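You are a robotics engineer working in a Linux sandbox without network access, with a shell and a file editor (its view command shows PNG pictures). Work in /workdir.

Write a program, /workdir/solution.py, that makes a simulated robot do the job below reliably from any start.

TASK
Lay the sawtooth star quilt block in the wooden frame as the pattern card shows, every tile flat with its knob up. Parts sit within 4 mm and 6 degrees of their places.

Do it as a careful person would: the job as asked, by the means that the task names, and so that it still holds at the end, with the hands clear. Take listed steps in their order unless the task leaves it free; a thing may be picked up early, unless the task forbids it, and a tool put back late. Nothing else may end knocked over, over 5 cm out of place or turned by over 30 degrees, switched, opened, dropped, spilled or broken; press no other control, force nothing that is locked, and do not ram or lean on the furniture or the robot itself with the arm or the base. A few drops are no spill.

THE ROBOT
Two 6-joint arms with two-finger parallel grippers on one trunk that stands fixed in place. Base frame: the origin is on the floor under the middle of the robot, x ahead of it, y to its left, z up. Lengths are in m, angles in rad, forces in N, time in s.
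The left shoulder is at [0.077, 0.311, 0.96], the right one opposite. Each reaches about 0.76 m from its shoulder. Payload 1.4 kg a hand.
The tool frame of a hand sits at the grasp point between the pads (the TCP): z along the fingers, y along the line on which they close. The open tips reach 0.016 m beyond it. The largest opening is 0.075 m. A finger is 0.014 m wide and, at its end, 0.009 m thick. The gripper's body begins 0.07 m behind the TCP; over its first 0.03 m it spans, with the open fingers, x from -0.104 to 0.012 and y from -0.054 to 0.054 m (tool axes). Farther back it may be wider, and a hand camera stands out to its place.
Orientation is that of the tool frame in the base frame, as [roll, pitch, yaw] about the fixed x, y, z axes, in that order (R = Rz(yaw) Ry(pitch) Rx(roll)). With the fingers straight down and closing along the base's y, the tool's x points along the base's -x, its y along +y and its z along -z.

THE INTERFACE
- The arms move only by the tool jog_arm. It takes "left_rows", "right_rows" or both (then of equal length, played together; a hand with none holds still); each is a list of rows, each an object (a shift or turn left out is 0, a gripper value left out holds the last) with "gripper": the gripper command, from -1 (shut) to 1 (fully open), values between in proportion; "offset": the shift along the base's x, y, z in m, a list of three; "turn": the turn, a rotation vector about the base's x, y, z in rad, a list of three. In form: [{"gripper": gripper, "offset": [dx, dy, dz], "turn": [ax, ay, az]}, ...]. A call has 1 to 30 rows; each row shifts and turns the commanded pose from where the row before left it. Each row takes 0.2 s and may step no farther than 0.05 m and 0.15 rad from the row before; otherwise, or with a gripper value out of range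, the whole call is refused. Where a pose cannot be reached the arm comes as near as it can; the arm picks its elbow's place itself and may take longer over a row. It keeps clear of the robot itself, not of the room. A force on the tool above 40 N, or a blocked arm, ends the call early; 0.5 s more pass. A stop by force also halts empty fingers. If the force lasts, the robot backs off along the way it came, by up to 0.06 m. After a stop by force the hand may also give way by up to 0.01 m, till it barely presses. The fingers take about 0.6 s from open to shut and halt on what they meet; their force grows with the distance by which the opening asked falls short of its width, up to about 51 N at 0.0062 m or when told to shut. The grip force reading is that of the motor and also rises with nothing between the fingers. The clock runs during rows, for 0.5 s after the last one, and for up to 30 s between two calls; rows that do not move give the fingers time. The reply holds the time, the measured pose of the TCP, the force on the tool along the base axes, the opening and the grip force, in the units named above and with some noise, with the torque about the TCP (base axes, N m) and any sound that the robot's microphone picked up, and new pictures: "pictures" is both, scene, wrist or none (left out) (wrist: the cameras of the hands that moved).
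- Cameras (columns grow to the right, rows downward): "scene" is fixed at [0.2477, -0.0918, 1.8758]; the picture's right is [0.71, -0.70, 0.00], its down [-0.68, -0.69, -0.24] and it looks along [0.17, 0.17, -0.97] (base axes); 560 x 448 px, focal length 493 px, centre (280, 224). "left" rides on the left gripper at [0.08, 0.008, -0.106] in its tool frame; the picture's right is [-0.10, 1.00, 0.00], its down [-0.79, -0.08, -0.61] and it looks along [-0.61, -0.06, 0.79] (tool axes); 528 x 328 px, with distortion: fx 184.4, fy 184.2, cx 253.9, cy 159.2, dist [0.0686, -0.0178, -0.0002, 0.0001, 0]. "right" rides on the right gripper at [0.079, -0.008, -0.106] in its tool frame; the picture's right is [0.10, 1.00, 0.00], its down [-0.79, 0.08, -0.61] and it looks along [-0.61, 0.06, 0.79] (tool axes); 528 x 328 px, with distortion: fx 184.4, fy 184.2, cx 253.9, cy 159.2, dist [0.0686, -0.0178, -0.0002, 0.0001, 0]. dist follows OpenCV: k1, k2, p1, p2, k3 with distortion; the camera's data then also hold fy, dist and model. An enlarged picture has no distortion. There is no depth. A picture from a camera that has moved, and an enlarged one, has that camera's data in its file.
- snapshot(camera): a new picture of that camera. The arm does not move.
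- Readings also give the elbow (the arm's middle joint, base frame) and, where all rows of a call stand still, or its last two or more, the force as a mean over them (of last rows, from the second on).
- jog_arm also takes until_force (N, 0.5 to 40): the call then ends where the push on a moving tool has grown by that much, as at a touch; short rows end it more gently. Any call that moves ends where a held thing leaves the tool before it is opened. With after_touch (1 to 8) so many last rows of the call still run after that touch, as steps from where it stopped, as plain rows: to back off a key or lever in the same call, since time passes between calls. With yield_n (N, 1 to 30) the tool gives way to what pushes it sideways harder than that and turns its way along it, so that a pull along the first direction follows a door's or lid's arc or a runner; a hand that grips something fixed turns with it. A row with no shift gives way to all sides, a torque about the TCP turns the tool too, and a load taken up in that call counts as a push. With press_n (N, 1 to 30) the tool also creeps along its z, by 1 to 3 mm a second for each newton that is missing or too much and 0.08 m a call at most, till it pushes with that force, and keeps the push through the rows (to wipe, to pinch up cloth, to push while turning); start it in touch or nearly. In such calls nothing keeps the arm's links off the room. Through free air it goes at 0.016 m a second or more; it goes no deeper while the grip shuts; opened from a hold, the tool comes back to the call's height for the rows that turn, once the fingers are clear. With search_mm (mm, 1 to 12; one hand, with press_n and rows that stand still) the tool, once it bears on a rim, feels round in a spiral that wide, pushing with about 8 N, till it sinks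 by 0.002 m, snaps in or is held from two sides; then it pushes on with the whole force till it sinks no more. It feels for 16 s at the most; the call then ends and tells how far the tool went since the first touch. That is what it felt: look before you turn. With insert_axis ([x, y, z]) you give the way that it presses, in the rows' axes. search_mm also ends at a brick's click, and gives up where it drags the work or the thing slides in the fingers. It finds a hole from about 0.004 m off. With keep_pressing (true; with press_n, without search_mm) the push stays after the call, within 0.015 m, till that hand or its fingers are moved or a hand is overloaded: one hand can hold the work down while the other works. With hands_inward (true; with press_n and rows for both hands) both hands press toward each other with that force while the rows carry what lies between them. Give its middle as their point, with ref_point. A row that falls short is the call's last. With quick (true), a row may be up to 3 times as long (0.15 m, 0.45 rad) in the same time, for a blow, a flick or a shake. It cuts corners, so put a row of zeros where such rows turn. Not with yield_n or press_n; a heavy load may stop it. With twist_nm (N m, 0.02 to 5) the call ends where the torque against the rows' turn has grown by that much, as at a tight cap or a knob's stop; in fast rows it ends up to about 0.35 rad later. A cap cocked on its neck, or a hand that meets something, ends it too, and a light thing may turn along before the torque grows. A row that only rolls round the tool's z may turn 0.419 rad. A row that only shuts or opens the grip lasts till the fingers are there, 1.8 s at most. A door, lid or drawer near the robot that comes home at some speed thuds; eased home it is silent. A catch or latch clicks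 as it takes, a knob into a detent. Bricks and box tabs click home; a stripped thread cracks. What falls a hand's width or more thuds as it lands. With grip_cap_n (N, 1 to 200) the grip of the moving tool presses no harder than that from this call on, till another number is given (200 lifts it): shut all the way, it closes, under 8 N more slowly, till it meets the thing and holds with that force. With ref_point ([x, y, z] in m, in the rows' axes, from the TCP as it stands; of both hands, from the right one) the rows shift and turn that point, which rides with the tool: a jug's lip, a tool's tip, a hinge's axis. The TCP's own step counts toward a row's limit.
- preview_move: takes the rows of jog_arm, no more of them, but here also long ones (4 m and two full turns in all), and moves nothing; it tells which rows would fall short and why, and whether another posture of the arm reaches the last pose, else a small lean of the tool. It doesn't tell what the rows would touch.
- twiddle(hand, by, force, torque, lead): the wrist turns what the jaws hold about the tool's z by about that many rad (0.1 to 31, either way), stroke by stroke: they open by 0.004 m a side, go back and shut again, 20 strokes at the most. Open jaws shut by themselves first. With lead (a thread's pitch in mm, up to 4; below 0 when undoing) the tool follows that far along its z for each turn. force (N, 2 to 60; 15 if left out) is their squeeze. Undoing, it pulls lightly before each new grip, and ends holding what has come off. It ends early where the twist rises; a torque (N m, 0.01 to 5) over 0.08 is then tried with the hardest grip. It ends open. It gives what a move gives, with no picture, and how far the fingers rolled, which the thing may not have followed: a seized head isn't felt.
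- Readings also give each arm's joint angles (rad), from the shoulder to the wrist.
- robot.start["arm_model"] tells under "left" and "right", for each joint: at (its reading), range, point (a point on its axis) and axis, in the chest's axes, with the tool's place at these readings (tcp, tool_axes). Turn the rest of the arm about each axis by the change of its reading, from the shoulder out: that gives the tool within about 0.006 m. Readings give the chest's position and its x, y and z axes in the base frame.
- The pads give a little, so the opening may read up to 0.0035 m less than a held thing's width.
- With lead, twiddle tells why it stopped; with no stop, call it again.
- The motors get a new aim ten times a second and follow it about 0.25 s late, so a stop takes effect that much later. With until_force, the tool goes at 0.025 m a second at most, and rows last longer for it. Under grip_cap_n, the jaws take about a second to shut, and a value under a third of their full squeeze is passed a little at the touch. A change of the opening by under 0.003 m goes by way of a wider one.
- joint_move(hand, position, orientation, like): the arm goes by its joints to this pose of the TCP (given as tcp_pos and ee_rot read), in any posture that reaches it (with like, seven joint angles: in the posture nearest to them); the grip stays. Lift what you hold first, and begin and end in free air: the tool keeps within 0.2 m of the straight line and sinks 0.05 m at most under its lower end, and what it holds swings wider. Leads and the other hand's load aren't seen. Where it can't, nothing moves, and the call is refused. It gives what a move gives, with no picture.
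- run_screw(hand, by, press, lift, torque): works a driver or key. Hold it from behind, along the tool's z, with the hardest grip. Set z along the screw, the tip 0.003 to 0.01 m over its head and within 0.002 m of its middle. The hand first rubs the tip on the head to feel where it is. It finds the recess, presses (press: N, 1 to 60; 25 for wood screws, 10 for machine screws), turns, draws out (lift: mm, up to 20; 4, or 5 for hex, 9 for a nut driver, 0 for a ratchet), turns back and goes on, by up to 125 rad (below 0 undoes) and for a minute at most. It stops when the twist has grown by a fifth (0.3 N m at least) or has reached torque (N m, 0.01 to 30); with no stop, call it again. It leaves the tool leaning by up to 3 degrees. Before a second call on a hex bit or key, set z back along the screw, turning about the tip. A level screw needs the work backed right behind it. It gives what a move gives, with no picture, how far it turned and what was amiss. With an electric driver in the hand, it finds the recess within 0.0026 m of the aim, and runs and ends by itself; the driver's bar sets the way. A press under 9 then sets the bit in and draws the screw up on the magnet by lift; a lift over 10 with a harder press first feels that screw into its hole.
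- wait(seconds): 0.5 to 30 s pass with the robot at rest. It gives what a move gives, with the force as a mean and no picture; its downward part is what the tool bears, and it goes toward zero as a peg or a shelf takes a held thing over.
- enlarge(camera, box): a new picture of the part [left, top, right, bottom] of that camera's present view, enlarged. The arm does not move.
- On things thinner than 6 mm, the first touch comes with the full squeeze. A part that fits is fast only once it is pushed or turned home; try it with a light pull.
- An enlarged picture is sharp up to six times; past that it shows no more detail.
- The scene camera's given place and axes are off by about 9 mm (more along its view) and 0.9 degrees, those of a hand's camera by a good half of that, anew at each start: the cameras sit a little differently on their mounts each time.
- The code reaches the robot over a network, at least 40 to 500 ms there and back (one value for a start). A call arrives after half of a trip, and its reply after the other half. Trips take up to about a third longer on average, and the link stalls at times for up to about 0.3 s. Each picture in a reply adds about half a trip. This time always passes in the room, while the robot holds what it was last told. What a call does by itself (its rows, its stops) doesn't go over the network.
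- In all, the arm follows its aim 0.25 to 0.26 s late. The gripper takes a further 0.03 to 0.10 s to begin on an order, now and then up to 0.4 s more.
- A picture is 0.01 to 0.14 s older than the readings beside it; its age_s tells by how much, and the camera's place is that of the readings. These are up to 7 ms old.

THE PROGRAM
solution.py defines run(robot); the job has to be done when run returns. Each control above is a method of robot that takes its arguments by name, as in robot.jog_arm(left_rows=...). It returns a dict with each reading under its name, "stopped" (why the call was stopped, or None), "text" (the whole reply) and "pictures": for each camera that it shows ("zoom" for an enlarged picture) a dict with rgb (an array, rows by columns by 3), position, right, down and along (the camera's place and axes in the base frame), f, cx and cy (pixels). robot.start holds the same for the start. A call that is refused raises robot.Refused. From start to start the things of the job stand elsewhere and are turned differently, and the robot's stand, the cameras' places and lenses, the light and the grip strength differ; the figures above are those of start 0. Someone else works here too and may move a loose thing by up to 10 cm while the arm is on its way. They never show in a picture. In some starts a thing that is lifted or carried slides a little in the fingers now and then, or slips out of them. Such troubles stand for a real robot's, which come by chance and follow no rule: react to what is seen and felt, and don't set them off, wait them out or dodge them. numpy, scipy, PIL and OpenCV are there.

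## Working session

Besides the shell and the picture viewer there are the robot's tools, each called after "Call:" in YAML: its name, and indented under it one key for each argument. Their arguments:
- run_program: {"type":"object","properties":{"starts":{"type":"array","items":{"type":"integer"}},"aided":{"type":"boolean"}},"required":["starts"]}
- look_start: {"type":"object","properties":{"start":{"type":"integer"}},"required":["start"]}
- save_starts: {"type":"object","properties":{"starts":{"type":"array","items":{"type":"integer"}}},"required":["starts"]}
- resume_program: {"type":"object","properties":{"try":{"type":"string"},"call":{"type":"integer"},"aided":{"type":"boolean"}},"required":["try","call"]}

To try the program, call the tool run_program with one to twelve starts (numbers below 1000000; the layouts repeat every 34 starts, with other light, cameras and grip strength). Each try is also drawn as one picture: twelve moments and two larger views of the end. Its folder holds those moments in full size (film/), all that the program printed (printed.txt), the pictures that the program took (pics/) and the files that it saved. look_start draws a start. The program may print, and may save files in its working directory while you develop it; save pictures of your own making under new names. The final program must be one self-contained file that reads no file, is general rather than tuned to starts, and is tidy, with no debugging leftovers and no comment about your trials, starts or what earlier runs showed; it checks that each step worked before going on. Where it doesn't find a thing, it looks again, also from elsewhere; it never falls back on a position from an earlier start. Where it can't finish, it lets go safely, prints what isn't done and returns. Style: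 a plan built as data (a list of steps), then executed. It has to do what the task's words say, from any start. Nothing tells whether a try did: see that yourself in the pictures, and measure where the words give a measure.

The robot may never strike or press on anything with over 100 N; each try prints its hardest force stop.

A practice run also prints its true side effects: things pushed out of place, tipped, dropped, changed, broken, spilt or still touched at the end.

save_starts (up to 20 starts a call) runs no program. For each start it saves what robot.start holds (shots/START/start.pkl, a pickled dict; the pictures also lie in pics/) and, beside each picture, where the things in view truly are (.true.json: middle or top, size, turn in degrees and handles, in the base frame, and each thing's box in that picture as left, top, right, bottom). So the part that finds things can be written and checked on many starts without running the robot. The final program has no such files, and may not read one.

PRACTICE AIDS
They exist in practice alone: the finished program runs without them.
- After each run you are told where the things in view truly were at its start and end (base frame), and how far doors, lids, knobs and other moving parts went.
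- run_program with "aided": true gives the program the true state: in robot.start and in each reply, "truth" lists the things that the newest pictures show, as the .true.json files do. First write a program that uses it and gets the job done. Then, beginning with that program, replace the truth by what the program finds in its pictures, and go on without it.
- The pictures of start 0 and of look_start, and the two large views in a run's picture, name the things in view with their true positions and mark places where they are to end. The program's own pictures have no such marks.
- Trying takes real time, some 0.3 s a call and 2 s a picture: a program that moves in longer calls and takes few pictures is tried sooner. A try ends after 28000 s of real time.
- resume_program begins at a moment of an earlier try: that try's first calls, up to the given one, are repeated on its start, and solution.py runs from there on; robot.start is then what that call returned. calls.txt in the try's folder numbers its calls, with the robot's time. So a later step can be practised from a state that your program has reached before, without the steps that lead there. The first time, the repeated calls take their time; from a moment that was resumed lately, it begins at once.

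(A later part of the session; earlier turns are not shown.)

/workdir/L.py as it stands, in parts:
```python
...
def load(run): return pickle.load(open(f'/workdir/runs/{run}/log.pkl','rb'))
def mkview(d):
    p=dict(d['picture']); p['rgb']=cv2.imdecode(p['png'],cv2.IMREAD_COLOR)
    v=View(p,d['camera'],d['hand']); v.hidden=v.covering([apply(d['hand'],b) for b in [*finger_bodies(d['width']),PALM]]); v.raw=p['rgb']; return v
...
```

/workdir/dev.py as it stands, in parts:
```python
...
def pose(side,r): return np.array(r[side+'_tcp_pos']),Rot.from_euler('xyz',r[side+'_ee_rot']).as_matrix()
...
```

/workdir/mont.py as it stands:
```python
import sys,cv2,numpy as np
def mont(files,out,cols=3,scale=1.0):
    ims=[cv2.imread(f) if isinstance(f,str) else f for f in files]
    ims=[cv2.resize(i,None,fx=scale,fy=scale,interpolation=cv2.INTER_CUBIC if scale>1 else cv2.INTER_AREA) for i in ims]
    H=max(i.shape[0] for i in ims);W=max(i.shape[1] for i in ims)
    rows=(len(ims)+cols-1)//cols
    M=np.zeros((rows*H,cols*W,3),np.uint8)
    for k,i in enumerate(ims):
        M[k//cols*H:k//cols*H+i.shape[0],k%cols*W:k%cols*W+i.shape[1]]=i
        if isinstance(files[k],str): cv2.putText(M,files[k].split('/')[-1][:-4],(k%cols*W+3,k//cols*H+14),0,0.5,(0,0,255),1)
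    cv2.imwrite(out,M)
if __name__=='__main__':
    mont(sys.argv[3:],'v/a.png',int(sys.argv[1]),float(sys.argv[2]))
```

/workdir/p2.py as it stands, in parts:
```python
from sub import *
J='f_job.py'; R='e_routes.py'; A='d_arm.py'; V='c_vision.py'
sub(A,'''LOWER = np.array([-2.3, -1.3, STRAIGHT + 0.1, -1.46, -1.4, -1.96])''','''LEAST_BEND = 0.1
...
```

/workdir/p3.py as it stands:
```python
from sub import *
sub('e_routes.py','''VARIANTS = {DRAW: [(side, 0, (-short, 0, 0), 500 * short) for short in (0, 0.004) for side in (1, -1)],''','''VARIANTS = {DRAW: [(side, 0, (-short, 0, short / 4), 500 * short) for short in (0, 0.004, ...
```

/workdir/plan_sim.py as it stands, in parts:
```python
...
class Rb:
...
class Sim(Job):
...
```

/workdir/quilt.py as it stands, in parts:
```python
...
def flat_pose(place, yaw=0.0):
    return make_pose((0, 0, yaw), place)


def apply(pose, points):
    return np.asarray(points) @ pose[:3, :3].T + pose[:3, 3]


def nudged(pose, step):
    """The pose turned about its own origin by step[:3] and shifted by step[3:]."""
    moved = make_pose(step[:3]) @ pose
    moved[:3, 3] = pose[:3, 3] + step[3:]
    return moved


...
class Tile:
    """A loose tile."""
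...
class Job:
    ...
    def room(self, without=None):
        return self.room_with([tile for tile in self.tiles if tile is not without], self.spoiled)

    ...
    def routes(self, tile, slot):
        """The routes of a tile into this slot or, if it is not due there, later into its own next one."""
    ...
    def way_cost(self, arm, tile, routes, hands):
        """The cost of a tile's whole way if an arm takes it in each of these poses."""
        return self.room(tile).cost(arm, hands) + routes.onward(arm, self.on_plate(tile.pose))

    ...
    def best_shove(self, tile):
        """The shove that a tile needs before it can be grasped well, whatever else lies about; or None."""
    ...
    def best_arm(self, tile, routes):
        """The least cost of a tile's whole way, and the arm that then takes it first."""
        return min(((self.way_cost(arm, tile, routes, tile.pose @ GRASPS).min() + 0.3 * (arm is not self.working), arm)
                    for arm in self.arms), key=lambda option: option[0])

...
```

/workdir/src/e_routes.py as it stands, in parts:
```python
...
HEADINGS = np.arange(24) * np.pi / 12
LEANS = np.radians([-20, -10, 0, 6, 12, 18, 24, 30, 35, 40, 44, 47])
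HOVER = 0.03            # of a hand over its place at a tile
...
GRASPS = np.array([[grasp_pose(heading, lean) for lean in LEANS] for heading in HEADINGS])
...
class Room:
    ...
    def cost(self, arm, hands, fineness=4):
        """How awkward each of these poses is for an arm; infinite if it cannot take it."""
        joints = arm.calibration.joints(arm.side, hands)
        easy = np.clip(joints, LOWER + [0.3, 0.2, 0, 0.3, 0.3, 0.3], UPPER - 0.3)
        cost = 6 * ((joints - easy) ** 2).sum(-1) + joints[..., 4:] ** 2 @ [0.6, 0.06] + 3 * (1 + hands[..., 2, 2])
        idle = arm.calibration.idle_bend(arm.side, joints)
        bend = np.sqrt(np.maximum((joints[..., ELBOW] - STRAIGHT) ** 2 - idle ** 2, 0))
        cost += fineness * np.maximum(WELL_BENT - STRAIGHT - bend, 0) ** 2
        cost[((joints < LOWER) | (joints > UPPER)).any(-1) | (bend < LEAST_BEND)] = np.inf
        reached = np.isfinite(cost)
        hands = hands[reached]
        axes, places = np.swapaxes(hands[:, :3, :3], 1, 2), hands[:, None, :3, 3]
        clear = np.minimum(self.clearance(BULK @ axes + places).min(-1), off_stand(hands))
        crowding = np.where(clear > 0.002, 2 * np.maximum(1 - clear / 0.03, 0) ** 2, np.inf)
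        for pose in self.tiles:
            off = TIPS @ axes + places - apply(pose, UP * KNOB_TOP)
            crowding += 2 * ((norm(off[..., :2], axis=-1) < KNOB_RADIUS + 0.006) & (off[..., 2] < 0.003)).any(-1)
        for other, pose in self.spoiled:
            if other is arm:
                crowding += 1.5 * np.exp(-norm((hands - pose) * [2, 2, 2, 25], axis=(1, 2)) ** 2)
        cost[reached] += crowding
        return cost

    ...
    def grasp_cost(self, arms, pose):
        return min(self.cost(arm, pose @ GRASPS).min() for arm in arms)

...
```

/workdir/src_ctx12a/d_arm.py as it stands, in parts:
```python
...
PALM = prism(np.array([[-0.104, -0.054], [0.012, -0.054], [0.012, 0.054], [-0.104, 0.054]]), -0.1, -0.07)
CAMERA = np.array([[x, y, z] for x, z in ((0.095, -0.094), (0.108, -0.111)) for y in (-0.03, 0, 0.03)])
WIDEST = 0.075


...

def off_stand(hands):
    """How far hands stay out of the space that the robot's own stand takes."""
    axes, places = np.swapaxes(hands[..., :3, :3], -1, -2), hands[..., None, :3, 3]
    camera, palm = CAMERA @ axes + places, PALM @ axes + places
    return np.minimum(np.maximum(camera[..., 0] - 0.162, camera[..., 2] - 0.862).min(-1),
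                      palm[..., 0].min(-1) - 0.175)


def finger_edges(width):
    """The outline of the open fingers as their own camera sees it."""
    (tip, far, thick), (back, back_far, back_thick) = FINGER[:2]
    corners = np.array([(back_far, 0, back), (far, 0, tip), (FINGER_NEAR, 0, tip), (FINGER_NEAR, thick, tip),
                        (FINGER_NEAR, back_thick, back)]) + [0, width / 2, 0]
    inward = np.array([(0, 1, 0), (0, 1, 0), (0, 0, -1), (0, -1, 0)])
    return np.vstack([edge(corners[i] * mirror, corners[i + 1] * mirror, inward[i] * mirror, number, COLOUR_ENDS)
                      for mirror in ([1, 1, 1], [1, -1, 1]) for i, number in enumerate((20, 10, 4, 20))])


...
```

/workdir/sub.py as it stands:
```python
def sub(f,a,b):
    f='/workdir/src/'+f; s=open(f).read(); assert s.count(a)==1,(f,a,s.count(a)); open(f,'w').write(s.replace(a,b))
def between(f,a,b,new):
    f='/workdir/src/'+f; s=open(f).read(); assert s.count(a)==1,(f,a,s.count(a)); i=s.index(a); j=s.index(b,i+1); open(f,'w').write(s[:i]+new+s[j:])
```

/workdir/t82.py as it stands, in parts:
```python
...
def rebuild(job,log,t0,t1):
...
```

Call:
run_program:
  starts: [94,55,66,57]

```text
start 94: the program ran to its end; ended at 1529 s after 1145 calls; force stops 0; side effects: none; picture: runs/031_start94/film.png
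truly, at the start (base frame, m): quilt block frame middle [0.52, -0.09, 0.755], turned -90.0 degrees; square tile middle [0.371, -0.138, 0.758], turned 82.0 degrees; square tile middle [0.774, -0.264, 0.752], turned 87.0 degrees; square tile middle [0.557, 0.247, 0.76], turned 134.0 degrees; square tile middle [0.547, -0.285, 0.76], turned 5.0 degrees; large triangle tile middle [0.54, 0.095, 0.76], turned 164.0 degrees; large triangle tile middle [0.381, -0.418, 0.761], turned -63.0 degrees; large triangle tile middle [0.735, 0.051, 0.752], turned 130.0 degrees; large triangle tile middle [0.651, -0.365, 0.76], turned 94.0 degrees; small triangle tile middle [0.353, 0.172, 0.751], turned -151.0 degrees; small triangle tile middle [0.751, -0.12, 0.752], turned 110.0 degrees; small triangle tile middle [0.668, -0.155, 0.76], turned 162.0 degrees; small triangle tile middle [0.739, -0.425, 0.752], turned 6.0 degrees; small triangle tile middle [0.536, -0.449, 0.757], turned -22.0 degrees; small triangle tile middle [0.369, 0.013, 0.758], turned -173.0 degrees; small triangle tile middle [0.474, -0.285, 0.76], turned 72.0 degrees
truly, at the end (base frame, m): quilt block frame middle [0.517, -0.092, 0.755], turned -89.0 degrees; square tile middle [0.449, -0.025, 0.766], turned 0.0 degrees; square tile middle [0.586, -0.16, 0.766], turned 91.0 degrees; square tile middle [0.45, -0.161, 0.766], turned 91.0 degrees; square tile middle [0.585, -0.023, 0.766], turned 1.0 degrees; large triangle tile middle [0.518, -0.159, 0.766], turned 0.0 degrees; large triangle tile middle [0.585, -0.092, 0.766], turned 90.0 degrees; large triangle tile middle [0.449, -0.092, 0.766], turned -89.0 degrees; large triangle tile middle [0.518, -0.024, 0.766], turned -179.0 degrees; small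 triangle tile middle [0.45, -0.069, 0.766], turned -90.0 degrees; small triangle tile middle [0.584, -0.116, 0.766], turned 90.0 degrees; small triangle tile middle [0.541, -0.025, 0.766], turned -180.0 degrees; small triangle tile middle [0.494, -0.159, 0.766], turned 1.0 degrees; small triangle tile middle [0.45, -0.116, 0.766], turned -88.0 degrees; small triangle tile middle [0.493, -0.025, 0.766], turned -180.0 degrees; small triangle tile middle [0.585, -0.068, 0.766], turned 90.0 degrees
Trying again: the left arm was stopped: stopped in row 5 (left hand): the arm was blocked; the commanded pose is now the measured one.
The block is laid.

start 55: the program ran to its end; ended at 1221 s after 876 calls; force stops 0; side effects: none; picture: runs/031_start55/film.png
truly, at the start (base frame, m): quilt block frame middle [0.47, -0.04, 0.755], turned -90.0 degrees; square tile middle [0.326, 0.191, 0.759], turned 28.0 degrees; square tile middle [0.595, -0.352, 0.76], turned -40.0 degrees; square tile middle [0.535, 0.252, 0.76], turned -159.0 degrees; square tile middle [0.667, -0.19, 0.757], turned 3.0 degrees; large triangle tile middle [0.532, 0.353, 0.752], turned -18.0 degrees; large triangle tile middle [0.337, -0.32, 0.76], turned 56.0 degrees; large triangle tile middle [0.659, 0.128, 0.759], turned 114.0 degrees; large triangle tile middle [0.678, 0.023, 0.754], turned 154.0 degrees; small triangle tile middle [0.308, 0.304, 0.75], turned -168.0 degrees; small triangle tile middle [0.518, -0.419, 0.752], turned -144.0 degrees; small triangle tile middle [0.468, 0.244, 0.76], turned -174.0 degrees; small triangle tile middle [0.526, -0.237, 0.76], turned -177.0 degrees; small triangle tile middle [0.426, -0.21, 0.76], turned 4.0 degrees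; small triangle tile middle [0.462, 0.13, 0.76], turned 160.0 degrees; small triangle tile middle [0.714, -0.295, 0.752], turned 140.0 degrees
truly, at the end (base frame, m): quilt block frame middle [0.47, -0.04, 0.755], turned -90.0 degrees; square tile middle [0.402, 0.028, 0.766], turned 90.0 degrees; square tile middle [0.401, -0.108, 0.766], turned 0.0 degrees; square tile middle [0.538, 0.028, 0.766], turned 180.0 degrees; square tile middle [0.538, -0.108, 0.766], turned 0.0 degrees; large triangle tile middle [0.402, -0.039, 0.766], turned -90.0 degrees; large triangle tile middle [0.537, -0.039, 0.766], turned 89.0 degrees; large triangle tile middle [0.47, -0.107, 0.766], turned 0.0 degrees; large triangle tile middle [0.471, 0.027, 0.766], turned 180.0 degrees; small triangle tile middle [0.445, -0.107, 0.766], turned 0.0 degrees; small triangle tile middle [0.494, 0.026, 0.766], turned 180.0 degrees; small triangle tile middle [0.402, -0.016, 0.766], turned -90.0 degrees; small triangle tile middle [0.537, -0.064, 0.766], turned 90.0 degrees; small triangle tile middle [0.538, -0.016, 0.766], turned 89.0 degrees; small triangle tile middle [0.446, 0.027, 0.766], turned 179.0 degrees; small triangle tile middle [0.493, -0.107, 0.766], turned 0.0 degrees
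The block is laid.

start 66: the program ran to its end; ended at 1421 s after 974 calls; force stops 0; side effects: none; picture: runs/031_start66/film.png
truly, at the start (base frame, m): quilt block frame middle [0.37, 0.01, 0.755], turned -90.0 degrees; square tile middle [0.346, 0.355, 0.759], turned 5.0 degrees; square tile middle [0.469, -0.15, 0.76], turned -8.0 degrees; square tile middle [0.492, 0.313, 0.76], turned 66.0 degrees; square tile middle [0.558, -0.153, 0.758], turned 102.0 degrees; large triangle tile middle [0.563, 0.141, 0.757], turned 104.0 degrees; large triangle tile middle [0.268, -0.351, 0.755], turned 149.0 degrees; large triangle tile middle [0.593, -0.062, 0.752], turned 89.0 degrees; large triangle tile middle [0.541, -0.29, 0.76], turned -152.0 degrees; small triangle tile middle [0.285, 0.162, 0.76], turned -80.0 degrees; small triangle tile middle [0.36, -0.162, 0.76], turned 10.0 degrees; small triangle tile middle [0.264, 0.294, 0.76], turned 178.0 degrees; small triangle tile middle [0.434, -0.337, 0.759], turned 26.0 degrees; small triangle tile middle [0.214, -0.155, 0.758], turned 73.0 degrees; small triangle tile middle [0.578, 0.285, 0.751], turned 154.0 degrees; small triangle tile middle [0.612, 0.047, 0.752], turned -172.0 degrees
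truly, at the end (base frame, m): quilt block frame middle [0.37, 0.01, 0.755], turned -90.0 degrees; square tile middle [0.302, -0.058, 0.766], turned -90.0 degrees; square tile middle [0.438, 0.078, 0.766], turned 0.0 degrees; square tile middle [0.302, 0.078, 0.766], turned 0.0 degrees; square tile middle [0.438, -0.058, 0.766], turned 90.0 degrees; large triangle tile middle [0.303, 0.01, 0.766], turned -90.0 degrees; large triangle tile middle [0.438, 0.01, 0.766], turned 90.0 degrees; large triangle tile middle [0.37, -0.058, 0.766], turned 0.0 degrees; large triangle tile middle [0.37, 0.077, 0.766], turned 179.0 degrees; small triangle tile middle [0.303, 0.033, 0.766], turned -91.0 degrees; small triangle tile middle [0.437, -0.013, 0.766], turned 89.0 degrees; small triangle tile middle [0.346, -0.057, 0.766], turned -1.0 degrees; small triangle tile middle [0.394, 0.076, 0.766], turned 180.0 degrees; small triangle tile middle [0.214, -0.155, 0.757], turned 74.0 degrees; small triangle tile middle [0.346, 0.078, 0.766], turned 180.0 degrees; small triangle tile middle [0.302, -0.014, 0.766], turned -91.0 degrees
Trying again: a red tile is not where it was.
Trying again: a red tile is not where it was.
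Trying again: a red tile is not where it was.
Trying again: the left arm cannot get at the red tile.
Trying again: the right arm cannot get at the red tile.
Trying again: a red tile is not where it was.
Trying again: a red tile is not where it was.
Trying again: a red tile is not where it was.
Trying again: a red tile is not where it was.
Trying again: a red tile is not where it was.
Trying again: a red tile is not where it was.
Trying again: a red tile is not where it was.
Trying again: a red tile is not where it was.
Trying again: a red tile is not where it was.
Trying again: a red tile is not where it was.
Trying again: a red tile is not where it was.
Trying again: a red tile is not where it was.
Trying again: a red tile is not where it was.
Trying again: a red tile is not where it was.
Trying again: a red tile is not where it was.
Trying again: a red tile is not where it was.
Not laid: red small.

start 57: the program ran to its end; ended at 1270 s after 922 calls; force stops 0; side effects: none; picture: runs/031_start57/film.png
truly, at the start (base frame, m): quilt block frame middle [0.52, -0.09, 0.755], turned -90.0 degrees; square tile middle [0.367, 0.005, 0.757], turned 23.0 degrees; square tile middle [0.695, -0.101, 0.76], turned 103.0 degrees; square tile middle [0.505, 0.095, 0.76], turned 60.0 degrees; square tile middle [0.674, -0.286, 0.76], turned -47.0 degrees; large triangle tile middle [0.499, 0.185, 0.76], turned -85.0 degrees; large triangle tile middle [0.38, -0.421, 0.76], turned -111.0 degrees; large triangle tile middle [0.529, 0.303, 0.752], turned -30.0 degrees; large triangle tile middle [0.525, -0.447, 0.757], turned -13.0 degrees; small triangle tile middle [0.373, 0.136, 0.757], turned 64.0 degrees; small triangle tile middle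 [0.747, -0.211, 0.752], turned -33.0 degrees; small triangle tile middle [0.754, 0.162, 0.752], turned 67.0 degrees; small triangle tile middle [0.682, -0.36, 0.76], turned 14.0 degrees; small triangle tile middle [0.414, -0.248, 0.76], turned -80.0 degrees; small triangle tile middle [0.581, 0.057, 0.76], turned -177.0 degrees; small triangle tile middle [0.563, -0.362, 0.76], turned -103.0 degrees
truly, at the end (base frame, m): quilt block frame middle [0.52, -0.09, 0.755], turned -90.0 degrees; square tile middle [0.588, -0.022, 0.766], turned -90.0 degrees; square tile middle [0.588, -0.158, 0.766], turned 90.0 degrees; square tile middle [0.452, -0.022, 0.766], turned 90.0 degrees; square tile middle [0.452, -0.158, 0.766], turned 0.0 degrees; large triangle tile middle [0.452, -0.091, 0.766], turned -91.0 degrees; large triangle tile middle [0.52, -0.023, 0.766], turned -180.0 degrees; large triangle tile middle [0.52, -0.158, 0.766], turned 0.0 degrees; large triangle tile middle [0.587, -0.09, 0.766], turned 90.0 degrees; small triangle tile middle [0.587, -0.114, 0.766], turned 90.0 degrees; small triangle tile middle [0.452, -0.068, 0.766], turned -89.0 degrees; small triangle tile middle [0.496, -0.157, 0.766], turned 0.0 degrees; small triangle tile middle [0.544, -0.023, 0.766], turned 180.0 degrees; small triangle tile middle [0.588, -0.067, 0.766], turned 90.0 degrees; small triangle tile middle [0.544, -0.157, 0.766], turned -1.0 degrees; small triangle tile middle [0.496, -0.023, 0.766], turned -180.0 degrees
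The block is laid.
```

```bash
cd /workdir && grep -n -B9 -E "not where it was|cannot get" runs/031_start66/dbg.txt | grep -E "choose|tile |spot|TROUBLE|shove|grasp" | cut -c1-150 | head -44; grep -E "spot red" runs/031_start66/dbg.txt | head -5
```

```text
337- 497.9 v118 choose red [-58.34 -32.18] 4.060 left red [ 213.59 -145.15  744.55]
338- 502.9 v119 tile red 0.271 55 [ 228.19  708.33 -220.37   10.75   16.05   19.27]
339- 515.0 v121 spot red 0.786 108 [ 212.11 -145.44  741.09] 16.204 -106.032
341: 515.0 v121 TROUBLE a red tile is not where it was
342- 515.0 v121 choose red [-58.34 -32.18] 4.116 right red [ 212.11 -145.44  741.09]
343- 519.8 v122 tile red 0.015 108 [  3.97 -35.65  14.4   -0.99   0.45  -0.77]
344- 523.7 v124 spot red 0.830 108 [ 212.46 -145.8   740.82] 15.922 -106.067
346: 523.7 v124 TROUBLE a red tile is not where it was
347- 523.7 v124 choose red [-58.34 -32.18] 4.430 right red [ 212.46 -145.8   740.82]
348- 528.4 v125 tile red 0.216 105 [ -294.06  -419.42 -2373.06    22.7      8.78    -7.09]
349- 532.7 v127 spot red 0.777 108 [ 211.44 -144.79  741.05] 15.909 -105.989
351: 532.7 v127 TROUBLE a red tile is not where it was
405- 603.8 v143 choose red [ 32.18 -58.34] 4.732 left red [ 211.44 -144.79  741.05]
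406- 607.8 v144 tile red 0.368 126 [-1341.51   752.69   -23.91    30.32    -0.64   -18.16]
407: 607.8 v144 TROUBLE the left arm cannot get at the red tile
409- 620.5 v145 tile red 0.783 98 [1342.64 -761.68   25.57  -31.71    0.2    20.51]
410: 620.5 v145 TROUBLE the right arm cannot get at the red tile
411- 620.5 v145 choose red [ 32.18 -58.34] 4.898 left red [ 210.05 -145.23  743.4 ]
412- 632.8 v146 tile red 0.144 86 [-378.61  741.33 1495.25   34.64  -11.     -6.99]
413- 644.6 v148 spot red 0.832 108 [ 212.21 -145.41  741.47] 16.308 -105.905
415: 644.6 v148 TROUBLE a red tile is not where it was
416- 644.6 v148 choose red [ 32.18 -58.34] 5.140 right red [ 212.21 -145.41  741.47]
417- 649.1 v149 tile red 0.016 108 [  3.07 -35.2    7.78  -1.08   0.96  -0.84]
418- 653.0 v151 spot red 0.780 108 [ 212.3  -145.87  741.42] 16.207 -106.003
420: 653.0 v151 TROUBLE a red tile is not where it was
421- 653.0 v151 choose red [ 32.18 -58.34] 5.366 right red [ 212.3  -145.87  741.42]
422- 657.4 v152 tile red 0.195 104 [ -239.07  -463.88 -2347.61    22.13     8.73    -7.04]
423- 661.8 v154 spot red 0.800 108 [ 211.57 -145.42  741.42] 16.020 -105.998
425: 661.8 v154 TROUBLE a red tile is not where it was
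426- 661.8 v154 choose red [ 32.18 -58.34] 5.571 left red [ 211.57 -145.42  741.42]
427- 674.0 v155 tile red 0.117 93 [ 18.87 -20.07   9.15   2.64   2.43   2.91]
428- 686.3 v157 spot red 0.759 108 [ 211.58 -145.1   741.24] 16.092 -106.033
430: 686.3 v157 TROUBLE a red tile is not where it was
431- 686.3 v157 choose red [ 32.18 -58.34] 5.941 left red [ 211.58 -145.1   741.24]
432- 698.4 v158 tile red 0.137 89 [-532.35  432.55 1604.27   28.63   -9.85    4.38]
433- 710.7 v160 spot red 0.844 108 [ 211.76 -144.68  741.89] 15.912 -106.050
435: 710.7 v160 TROUBLE a red tile is not where it was
436- 710.7 v160 choose red [ 32.18 -58.34] 6.119 right red [ 211.76 -144.68  741.89]
437- 715.3 v161 tile red 0.206 118 [ 738.42  192.84 2409.03   29.98   -4.52  -17.09]
438- 719.5 v163 spot red 0.820 108 [ 212.14 -145.96  741.6 ] 16.112 -106.022
440: 719.5 v163 TROUBLE a red tile is not where it was
441- 719.5 v163 choose red [ 32.18 -58.34] 6.333 right red [ 212.14 -145.96  741.6 ]
442- 723.9 v164 tile red 0.231 100 [   28.48   991.18 -1477.69    15.06    -2.71     3.99]
443- 728.3 v166 spot red 0.759 108 [ 211.1  -145.24  741.46] 15.826 -105.965
  73.0 v14 spot red 0.770 128 [341.8  266.51 745.57] 0.836 -138.853
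  73.0 v16 spot red 0.670 141 [561.3  284.61 742.85] 18.908 -23.091
  80.2 v18 spot red 0.739 94 [602.86  45.85 740.85] 0.552 8.479
  92.4 v24 spot red 0.761 125 [ 213.59 -145.15  744.55] 16.551 -106.486
 515.0 v121 spot red 0.786 108 [ 212.11 -145.44  741.09] 16.204 -106.032
```

```bash
cd /workdir && python3 L.py 031_start66 3 0.9 119 121 122 125 144 145 && python3 - <<'E'
from L import *
np.set_printoptions(precision=3)
log=load('031_start66')
for i in (119,121,122,125,144,145):
    d=log['views'][i]; print(i,d['side'],'cam',d['camera'][:3,3],'tcp',d['hand'][:3,3],'z',d['hand'][:3,2],d['q'])
E
```

```text
119 left cam [ 0.138 -0.123  0.922] tcp [ 0.21  -0.142  0.806] z [-0.07  -0.076 -0.995] [-1.142  0.93   1.172  0.955 -0.125 -1.073]
121 right cam [ 0.125 -0.154  1.074] tcp [ 0.21  -0.142  0.971] z [ 0.006  0.026 -1.   ] [ 0.653 -0.074  1.936  1.294  0.     0.636]
122 right cam [ 0.131 -0.13   0.906] tcp [ 0.207 -0.145  0.797] z [-0.071 -0.005 -0.997] [0.61  0.249 2.372 0.616 0.017 0.867]
125 right cam [ 0.135 -0.146  0.913] tcp [ 0.206 -0.138  0.799] z [-0.088 -0.168 -0.982] [ 0.761  0.394  2.179  0.783 -0.079  0.538]
144 left cam [ 0.139 -0.126  0.918] tcp [ 0.21  -0.135  0.8  ] z [-0.077 -0.169 -0.983] [-1.109  0.801  1.459  0.715 -0.176 -1.307]
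145 right cam [ 0.186 -0.148  0.894] tcp [ 0.25  -0.147  0.776] z [-0.179  0.11  -0.978] [0.442 0.484 2.19  0.622 0.159 0.649]
```

View /workdir/v/a.png

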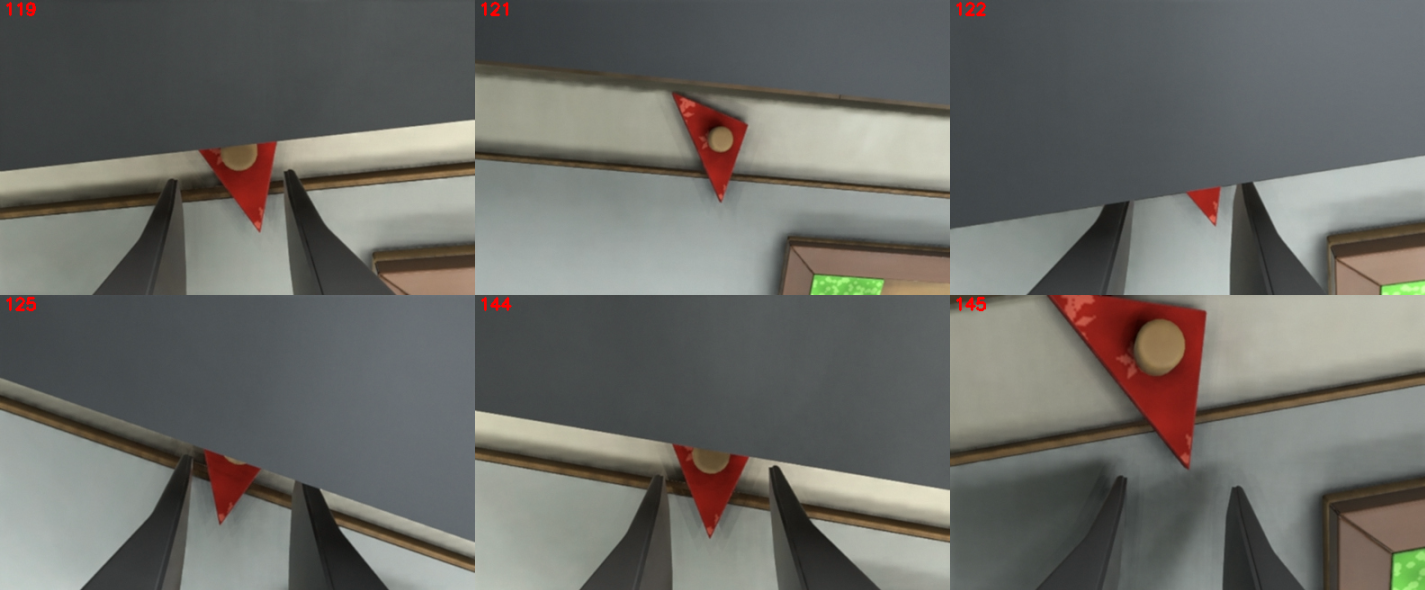

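```bash
cd /workdir && cat > t96.py <<'E'
from L import *
np.set_printoptions(precision=4)
rows=[]
for run,idx in (('031_start66',(119,122,125,144,146,149,155,158,161)),('029_start50',(206,210))):
    log=load(run)
    for i in idx:
        v=mkview(log['views'][i]); g=v.rgb.mean(2); P=[]
        for u in (20,60,100,430,470,510):
            col=g[:,u]; d=col[3:]-col[:-3]; j=np.argmax(d>18)
            if d[j]>18: j=j+np.argmax(d[j:j+5]); P.append((u,j+1.5))
        for p in P:
            ray=v.camera[:3,:3]@np.r_[(np.array(p)-v.centre)/v.f,1]; c=v.camera[:3,3]
            s=ray[0]/-ray[2]; rows.append((s,c[0]+s*c[2],i,c[1]+ray[1]/-ray[2]*(c[2]-.86)))   # x + s z = const
R=np.array(rows); keep=np.ones(len(R),bool)
for _ in range(4):
    x,z=np.linalg.lstsq(np.c_[np.ones(keep.sum()),R[keep,0]],R[keep,1],rcond=None)[0]; e=R[:,1]-x-z*R[:,0]; keep=abs(e)<max(2.5*e[keep].std(),.002)
print(x,z,keep.mean())
for i in dict.fromkeys(R[:,2]): m=R[:,2]==i; print(int(i),np.round(R[m,0],2),np.round(1000*e[m],1),np.round(R[m,3],2))
E
python3 t96.py
```

```text
0.15689979523511127 0.87063312197045 1.0
119 [0.43 0.43 0.43 0.43 0.43 0.43] [3.1 3.1 3.1 2.8 2.7 2.7] [-0.16 -0.16 -0.15 -0.11 -0.11 -0.1 ]
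122 [0.62 0.62 0.62 0.61 0.61 0.61] [-3.3 -3.4 -3.4 -3.7 -3.7 -3.8] [-0.16 -0.16 -0.15 -0.12 -0.12 -0.11]
125 [0.51 0.51 0.51 0.5  0.5  0.5 ] [-0.7 -0.7 -0.7 -1.  -1.1 -1.1] [-0.17 -0.17 -0.16 -0.13 -0.12 -0.12]
144 [0.44 0.44 0.44 0.44 0.43 0.43] [2.9 2.9 2.8 2.6 2.5 2.5] [-0.16 -0.16 -0.15 -0.11 -0.11 -0.11]
146 [0.61 0.59 0.6  0.58 0.58 0.58] [3.7 2.7 3.5 2.4 2.4 2.4] [-0.16 -0.16 -0.15 -0.11 -0.11 -0.1 ]
149 [0.62 0.62 0.62 0.61 0.61 0.61] [-2.5 -2.6 -2.7 -3.  -3.  -3.1] [-0.16 -0.16 -0.15 -0.12 -0.12 -0.11]
155 [0.45 0.45 0.45 0.44 0.44 0.44] [3.4 3.5 3.4 3.1 3.  3. ] [-0.16 -0.15 -0.15 -0.11 -0.1  -0.1 ]
158 [0.55 0.55 0.54 0.54 0.54 0.53] [2.3 2.3 2.2 1.9 1.8 1.7] [-0.16 -0.16 -0.15 -0.11 -0.11 -0.11]
161 [0.61 0.6  0.6  0.58 0.58 0.58] [-0.6 -0.7 -0.7 -1.7 -1.7 -1.8] [-0.16 -0.16 -0.15 -0.12 -0.12 -0.11]
206 [0.3 0.3 0.3 0.3 0.3 0.3] [-2.8 -2.8 -2.8 -2.8 -2.8 -2.8] [0.   0.01 0.01 0.03 0.03 0.03]
210 [0.31 0.31 0.31 0.31 0.31 0.31] [-2.5 -2.5 -2.5 -2.5 -2.5 -2.5] [0.   0.01 0.01 0.03 0.03 0.03]
```

```bash
cd /workdir && python3 - <<'E'
from sub import *
sub('d_arm.py','''WIDEST = 0.075
''','''LENS = np.array([0.08, 0, -0.106])
WIDEST = 0.075
STAND_FRONT, STAND_TOP = 0.162, 0.862       # of the robot's own stand
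''')
between('d_arm.py','def off_stand(hands)','def finger_edges','''def off_stand(hands):
    """How far hands stay out of the space that the stand takes."""
    axes, places = np.swapaxes(hands[..., :3, :3], -1, -2), hands[..., None, :3, 3]
    camera, palm = CAMERA @ axes + places, PALM @ axes + places
    return np.minimum(np.maximum(camera[..., 0] - STAND_FRONT, camera[..., 2] - STAND_TOP).min(-1),
                      palm[..., 0].min(-1) - STAND_FRONT - 0.013)


def behind_stand(hands):
    """How far the stand's edge cuts into the camera's view of a tile at the fingertips."""
    lens, tile = hands[..., :3, :3] @ LENS + hands[..., :3, 3], hands[..., :3, 3] - (0.022, 0, 0.015)
    share = np.clip((lens[..., 2] - STAND_TOP) / np.maximum(lens[..., 2] - tile[..., 2], 0.01), 0, 1)
    return np.maximum(STAND_FRONT - lens[..., 0] - share * (tile[..., 0] - lens[..., 0]), 0)


''')
sub('e_routes.py','cost[reached] += crowding\n','cost[reached] += crowding + 150 * behind_stand(hands)\n')
sub('e_routes.py','LEANS = np.radians([-20,','LEANS = np.radians([-38, -30, -20,')
E
python3 build.py; cat > t97.py <<'E'
from t82 import *
log=pickle.load(open('runs/031_start66/log.pkl','rb'))
job=Sim(Rb(0)); job.log=[]; rebuild(job,log,60,600)
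for s,c in zip(job.slots,['green']*4+['red']*4+['yellow']*4+['blue']*4): s.colour=c
job.ground=[(.25,-.35),(.6,-.3),(.6,.3),(.25,.3)]
for s in job.slots[:4]: s.laid=s.pose
for p,tilt in [((.212,-.145,.741),.28),((.205,0,.741),.35),((.205,0,.741),0),((.205,.25,.741),.35),((.23,.1,.741),.3),((.25,.1,.741),.3)]:
    t=Tile('red',nudged(flat_pose(p,-1.85),np.r_[0,-tilt,0,0,0,0])); job.tiles=[t]
    R=job.routes(t,job.slots[4]); c,arm=job.best_arm(t,R); H=t.pose@GRASPS; C=job.way_cost(arm,t,R,H); h,l=np.unravel_index(C.argmin(),C.shape)
    print(p,tilt,arm.side,'%.1f'%c,'grasp %.1f'%job.room(t).grasp_cost(job.arms,t.pose),'head %.0f lean %.0f'%(np.degrees(HEADINGS[h]-1.85),np.degrees(LEANS[l])),'behind %.1f off %.1f'%(1000*behind_stand(H[h,l]),1000*off_stand(H[h,l])),apply(H[h,l],LENS)*1000,job.best_shove(t))
E
OMP_NUM_THREADS=1 python3 t97.py
```

```text
(0.212, -0.145, 0.741) 0.28 right 4.0 grasp 0.3 head -1 lean -30 behind 0.0 off 21.5 [ 156.4  -144.79  891.71] None
(0.205, 0, 0.741) 0.35 left 4.6 grasp 0.3 head -1 lean -38 behind 0.0 off 25.6 [157.2   -0.14 894.57] None
(0.205, 0, 0.741) 0 right 3.6 grasp 0.4 head 14 lean -20 behind 0.0 off 28.4 [170.22  -8.67 896.59] None
(0.205, 0.25, 0.741) 0.35 left 4.5 grasp 0.2 head -1 lean -38 behind 0.0 off 25.6 [157.2  249.86 894.57] None
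(0.23, 0.1, 0.741) 0.3 left 4.0 grasp 0.3 head -1 lean -30 behind 0.0 off 20.0 [171.4  100.21 890.57] None
(0.25, 0.1, 0.741) 0.3 left 4.0 grasp 0.2 head -1 lean -30 behind 0.0 off 20.0 [191.4  100.21 890.57] None
```

```bash
cd /workdir && awk 'length>120' final.py; cp quilt.py solution.py; grep -E "shove |SHOVED|STOP|TROUBLE" runs/031_start94/dbg.txt | grep -A1 -E "blue|STOP" | cut -c1-130 | head -40
```

```text
 204.7 v50 shove blue [737.61  58.43 736.4 ] {} -2 left 6.485
 217.9 v51 STOP left stopped in row 5 (left hand): the arm was blocked; the commanded pose is now the measured one [] [-0.21  1.46
 217.9 v51 TROUBLE the left arm was stopped: stopped in row 5 (left hand): the arm was blocked; the commanded pose is now the meas
--
 267.0 v59 shove blue [741.14  61.98 739.  ] {} -2 left 6.537
 287.2 v61 SHOVED r -2 722.015 720.454 [ -1.55  -2.12  56.24  -9.71 -21.73   0.63]
 287.2 v61 shove blue [731.47  38.87 739.38] {} -2 left 6.253
 296.8 v63 SHOVED r -2 720.243 723.917 [ -3.43   3.18  68.32  -5.61 -23.23  -0.65]
 296.8 v63 shove blue [724.6   13.02 738.37] {} 0 right 5.302
 317.1 v65 SHOVED r 0 732.369 729.401 [  0.97  -1.45 -30.18  -2.57  -1.51   1.8 ]
 317.1 v65 shove blue [721.27   7.81 741.9 ] {} -2 right 5.196
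 333.0 v67 SHOVED r -2 729.173 702.089 [ 124.    652.98 2086.75  -11.13  -42.19   41.99]
 333.0 v67 shove blue [709.98 -34.57 783.86] {} 0 right 1.960
 346.4 v70 SHOVED r 0 731.035 729.257 [ 4.25 -0.46 -1.3  -2.22  0.56  0.82]
 346.4 v70 shove blue [720.64   8.82 742.87] {} -2 right 5.148
 355.9 v72 SHOVED r -2 729.074 734.436 [-13.52  -3.77   7.11   7.22  -2.87   1.26]
 355.9 v72 shove blue [728.34   4.49 742.91] {} 0 right 4.300
 371.8 v74 SHOVED r 0 734.395 726.900 [ 4.91  0.38  1.99 -6.41 -4.01  1.28]
 371.8 v74 shove blue [721.41   1.52 741.79] {} 0 right 4.087
 381.2 v76 SHOVED r 0 727.057 726.668 [ 0.1   0.76  3.58  0.17 -1.31  1.41]
 381.2 v76 shove blue [721.79   0.13 741.64] {} -1 right 5.067
 397.3 v78 SHOVED r -1 725.793 722.683 [ -1.08  -7.98  36.82   9.4  -29.77   1.42]
 397.3 v78 shove blue [730.03 -29.21 742.35] {} 0 right 3.354
 412.7 v80 SHOVED r 0 722.528 713.314 [  4.26   0.23 -41.98  -8.51  -3.53   1.03]
 412.7 v80 shove blue [721.66 -33.49 741.22] {} 0 right 3.270
 428.1 v82 SHOVED r 0 712.678 713.264 [  2.13  -7.49 -27.14   0.92  -0.71   1.42]
 428.1 v82 shove blue [721.73 -33.82 742.21] {} -1 right 3.711
 437.6 v84 SHOVED r -1 713.018 709.525 [ -2.87  -6.04  73.6    8.25 -32.25   1.26]
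 437.6 v84 shove blue [730.72 -68.58 742.07] {} 0 right 2.754
 453.1 v86 SHOVED r 0 709.658 700.014 [  5.83   0.55 -43.35  -9.13  -3.12   1.27]
 453.1 v86 shove blue [721.9  -72.18 740.94] {} 0 right 2.479
 468.8 v88 SHOVED r 0 699.492 699.898 [  3.49  -5.37 -21.69   0.44  -0.04   1.32]
 468.8 v88 shove blue [721.74 -72.06 741.98] {} -1 right 2.800
 478.2 v90 SHOVED r -1 699.745 697.873 [ -2.57  -8.82 108.91  10.25 -39.75   1.37]
 478.2 v90 shove blue [ 732.83 -114.74  741.71] {} 0 right 2.312
 493.9 v92 SHOVED r 0 697.856 686.185 [  2.44   1.1  -83.59 -10.93  -4.29   1.13]
 493.9 v92 shove blue [ 722.02 -119.49  740.5 ] {} 0 right 1.908
 509.4 v94 SHOVED r 0 685.687 686.154 [  2.46 -10.7  -27.72   0.8   -1.15   1.84]
 509.4 v94 shove blue [ 722.03 -119.67  741.78] {} -1 right 2.108
 519.0 v96 SHOVED r -1 685.798 685.572 [ -3.12  -7.4   90.17   8.87 -38.24   1.77]
```

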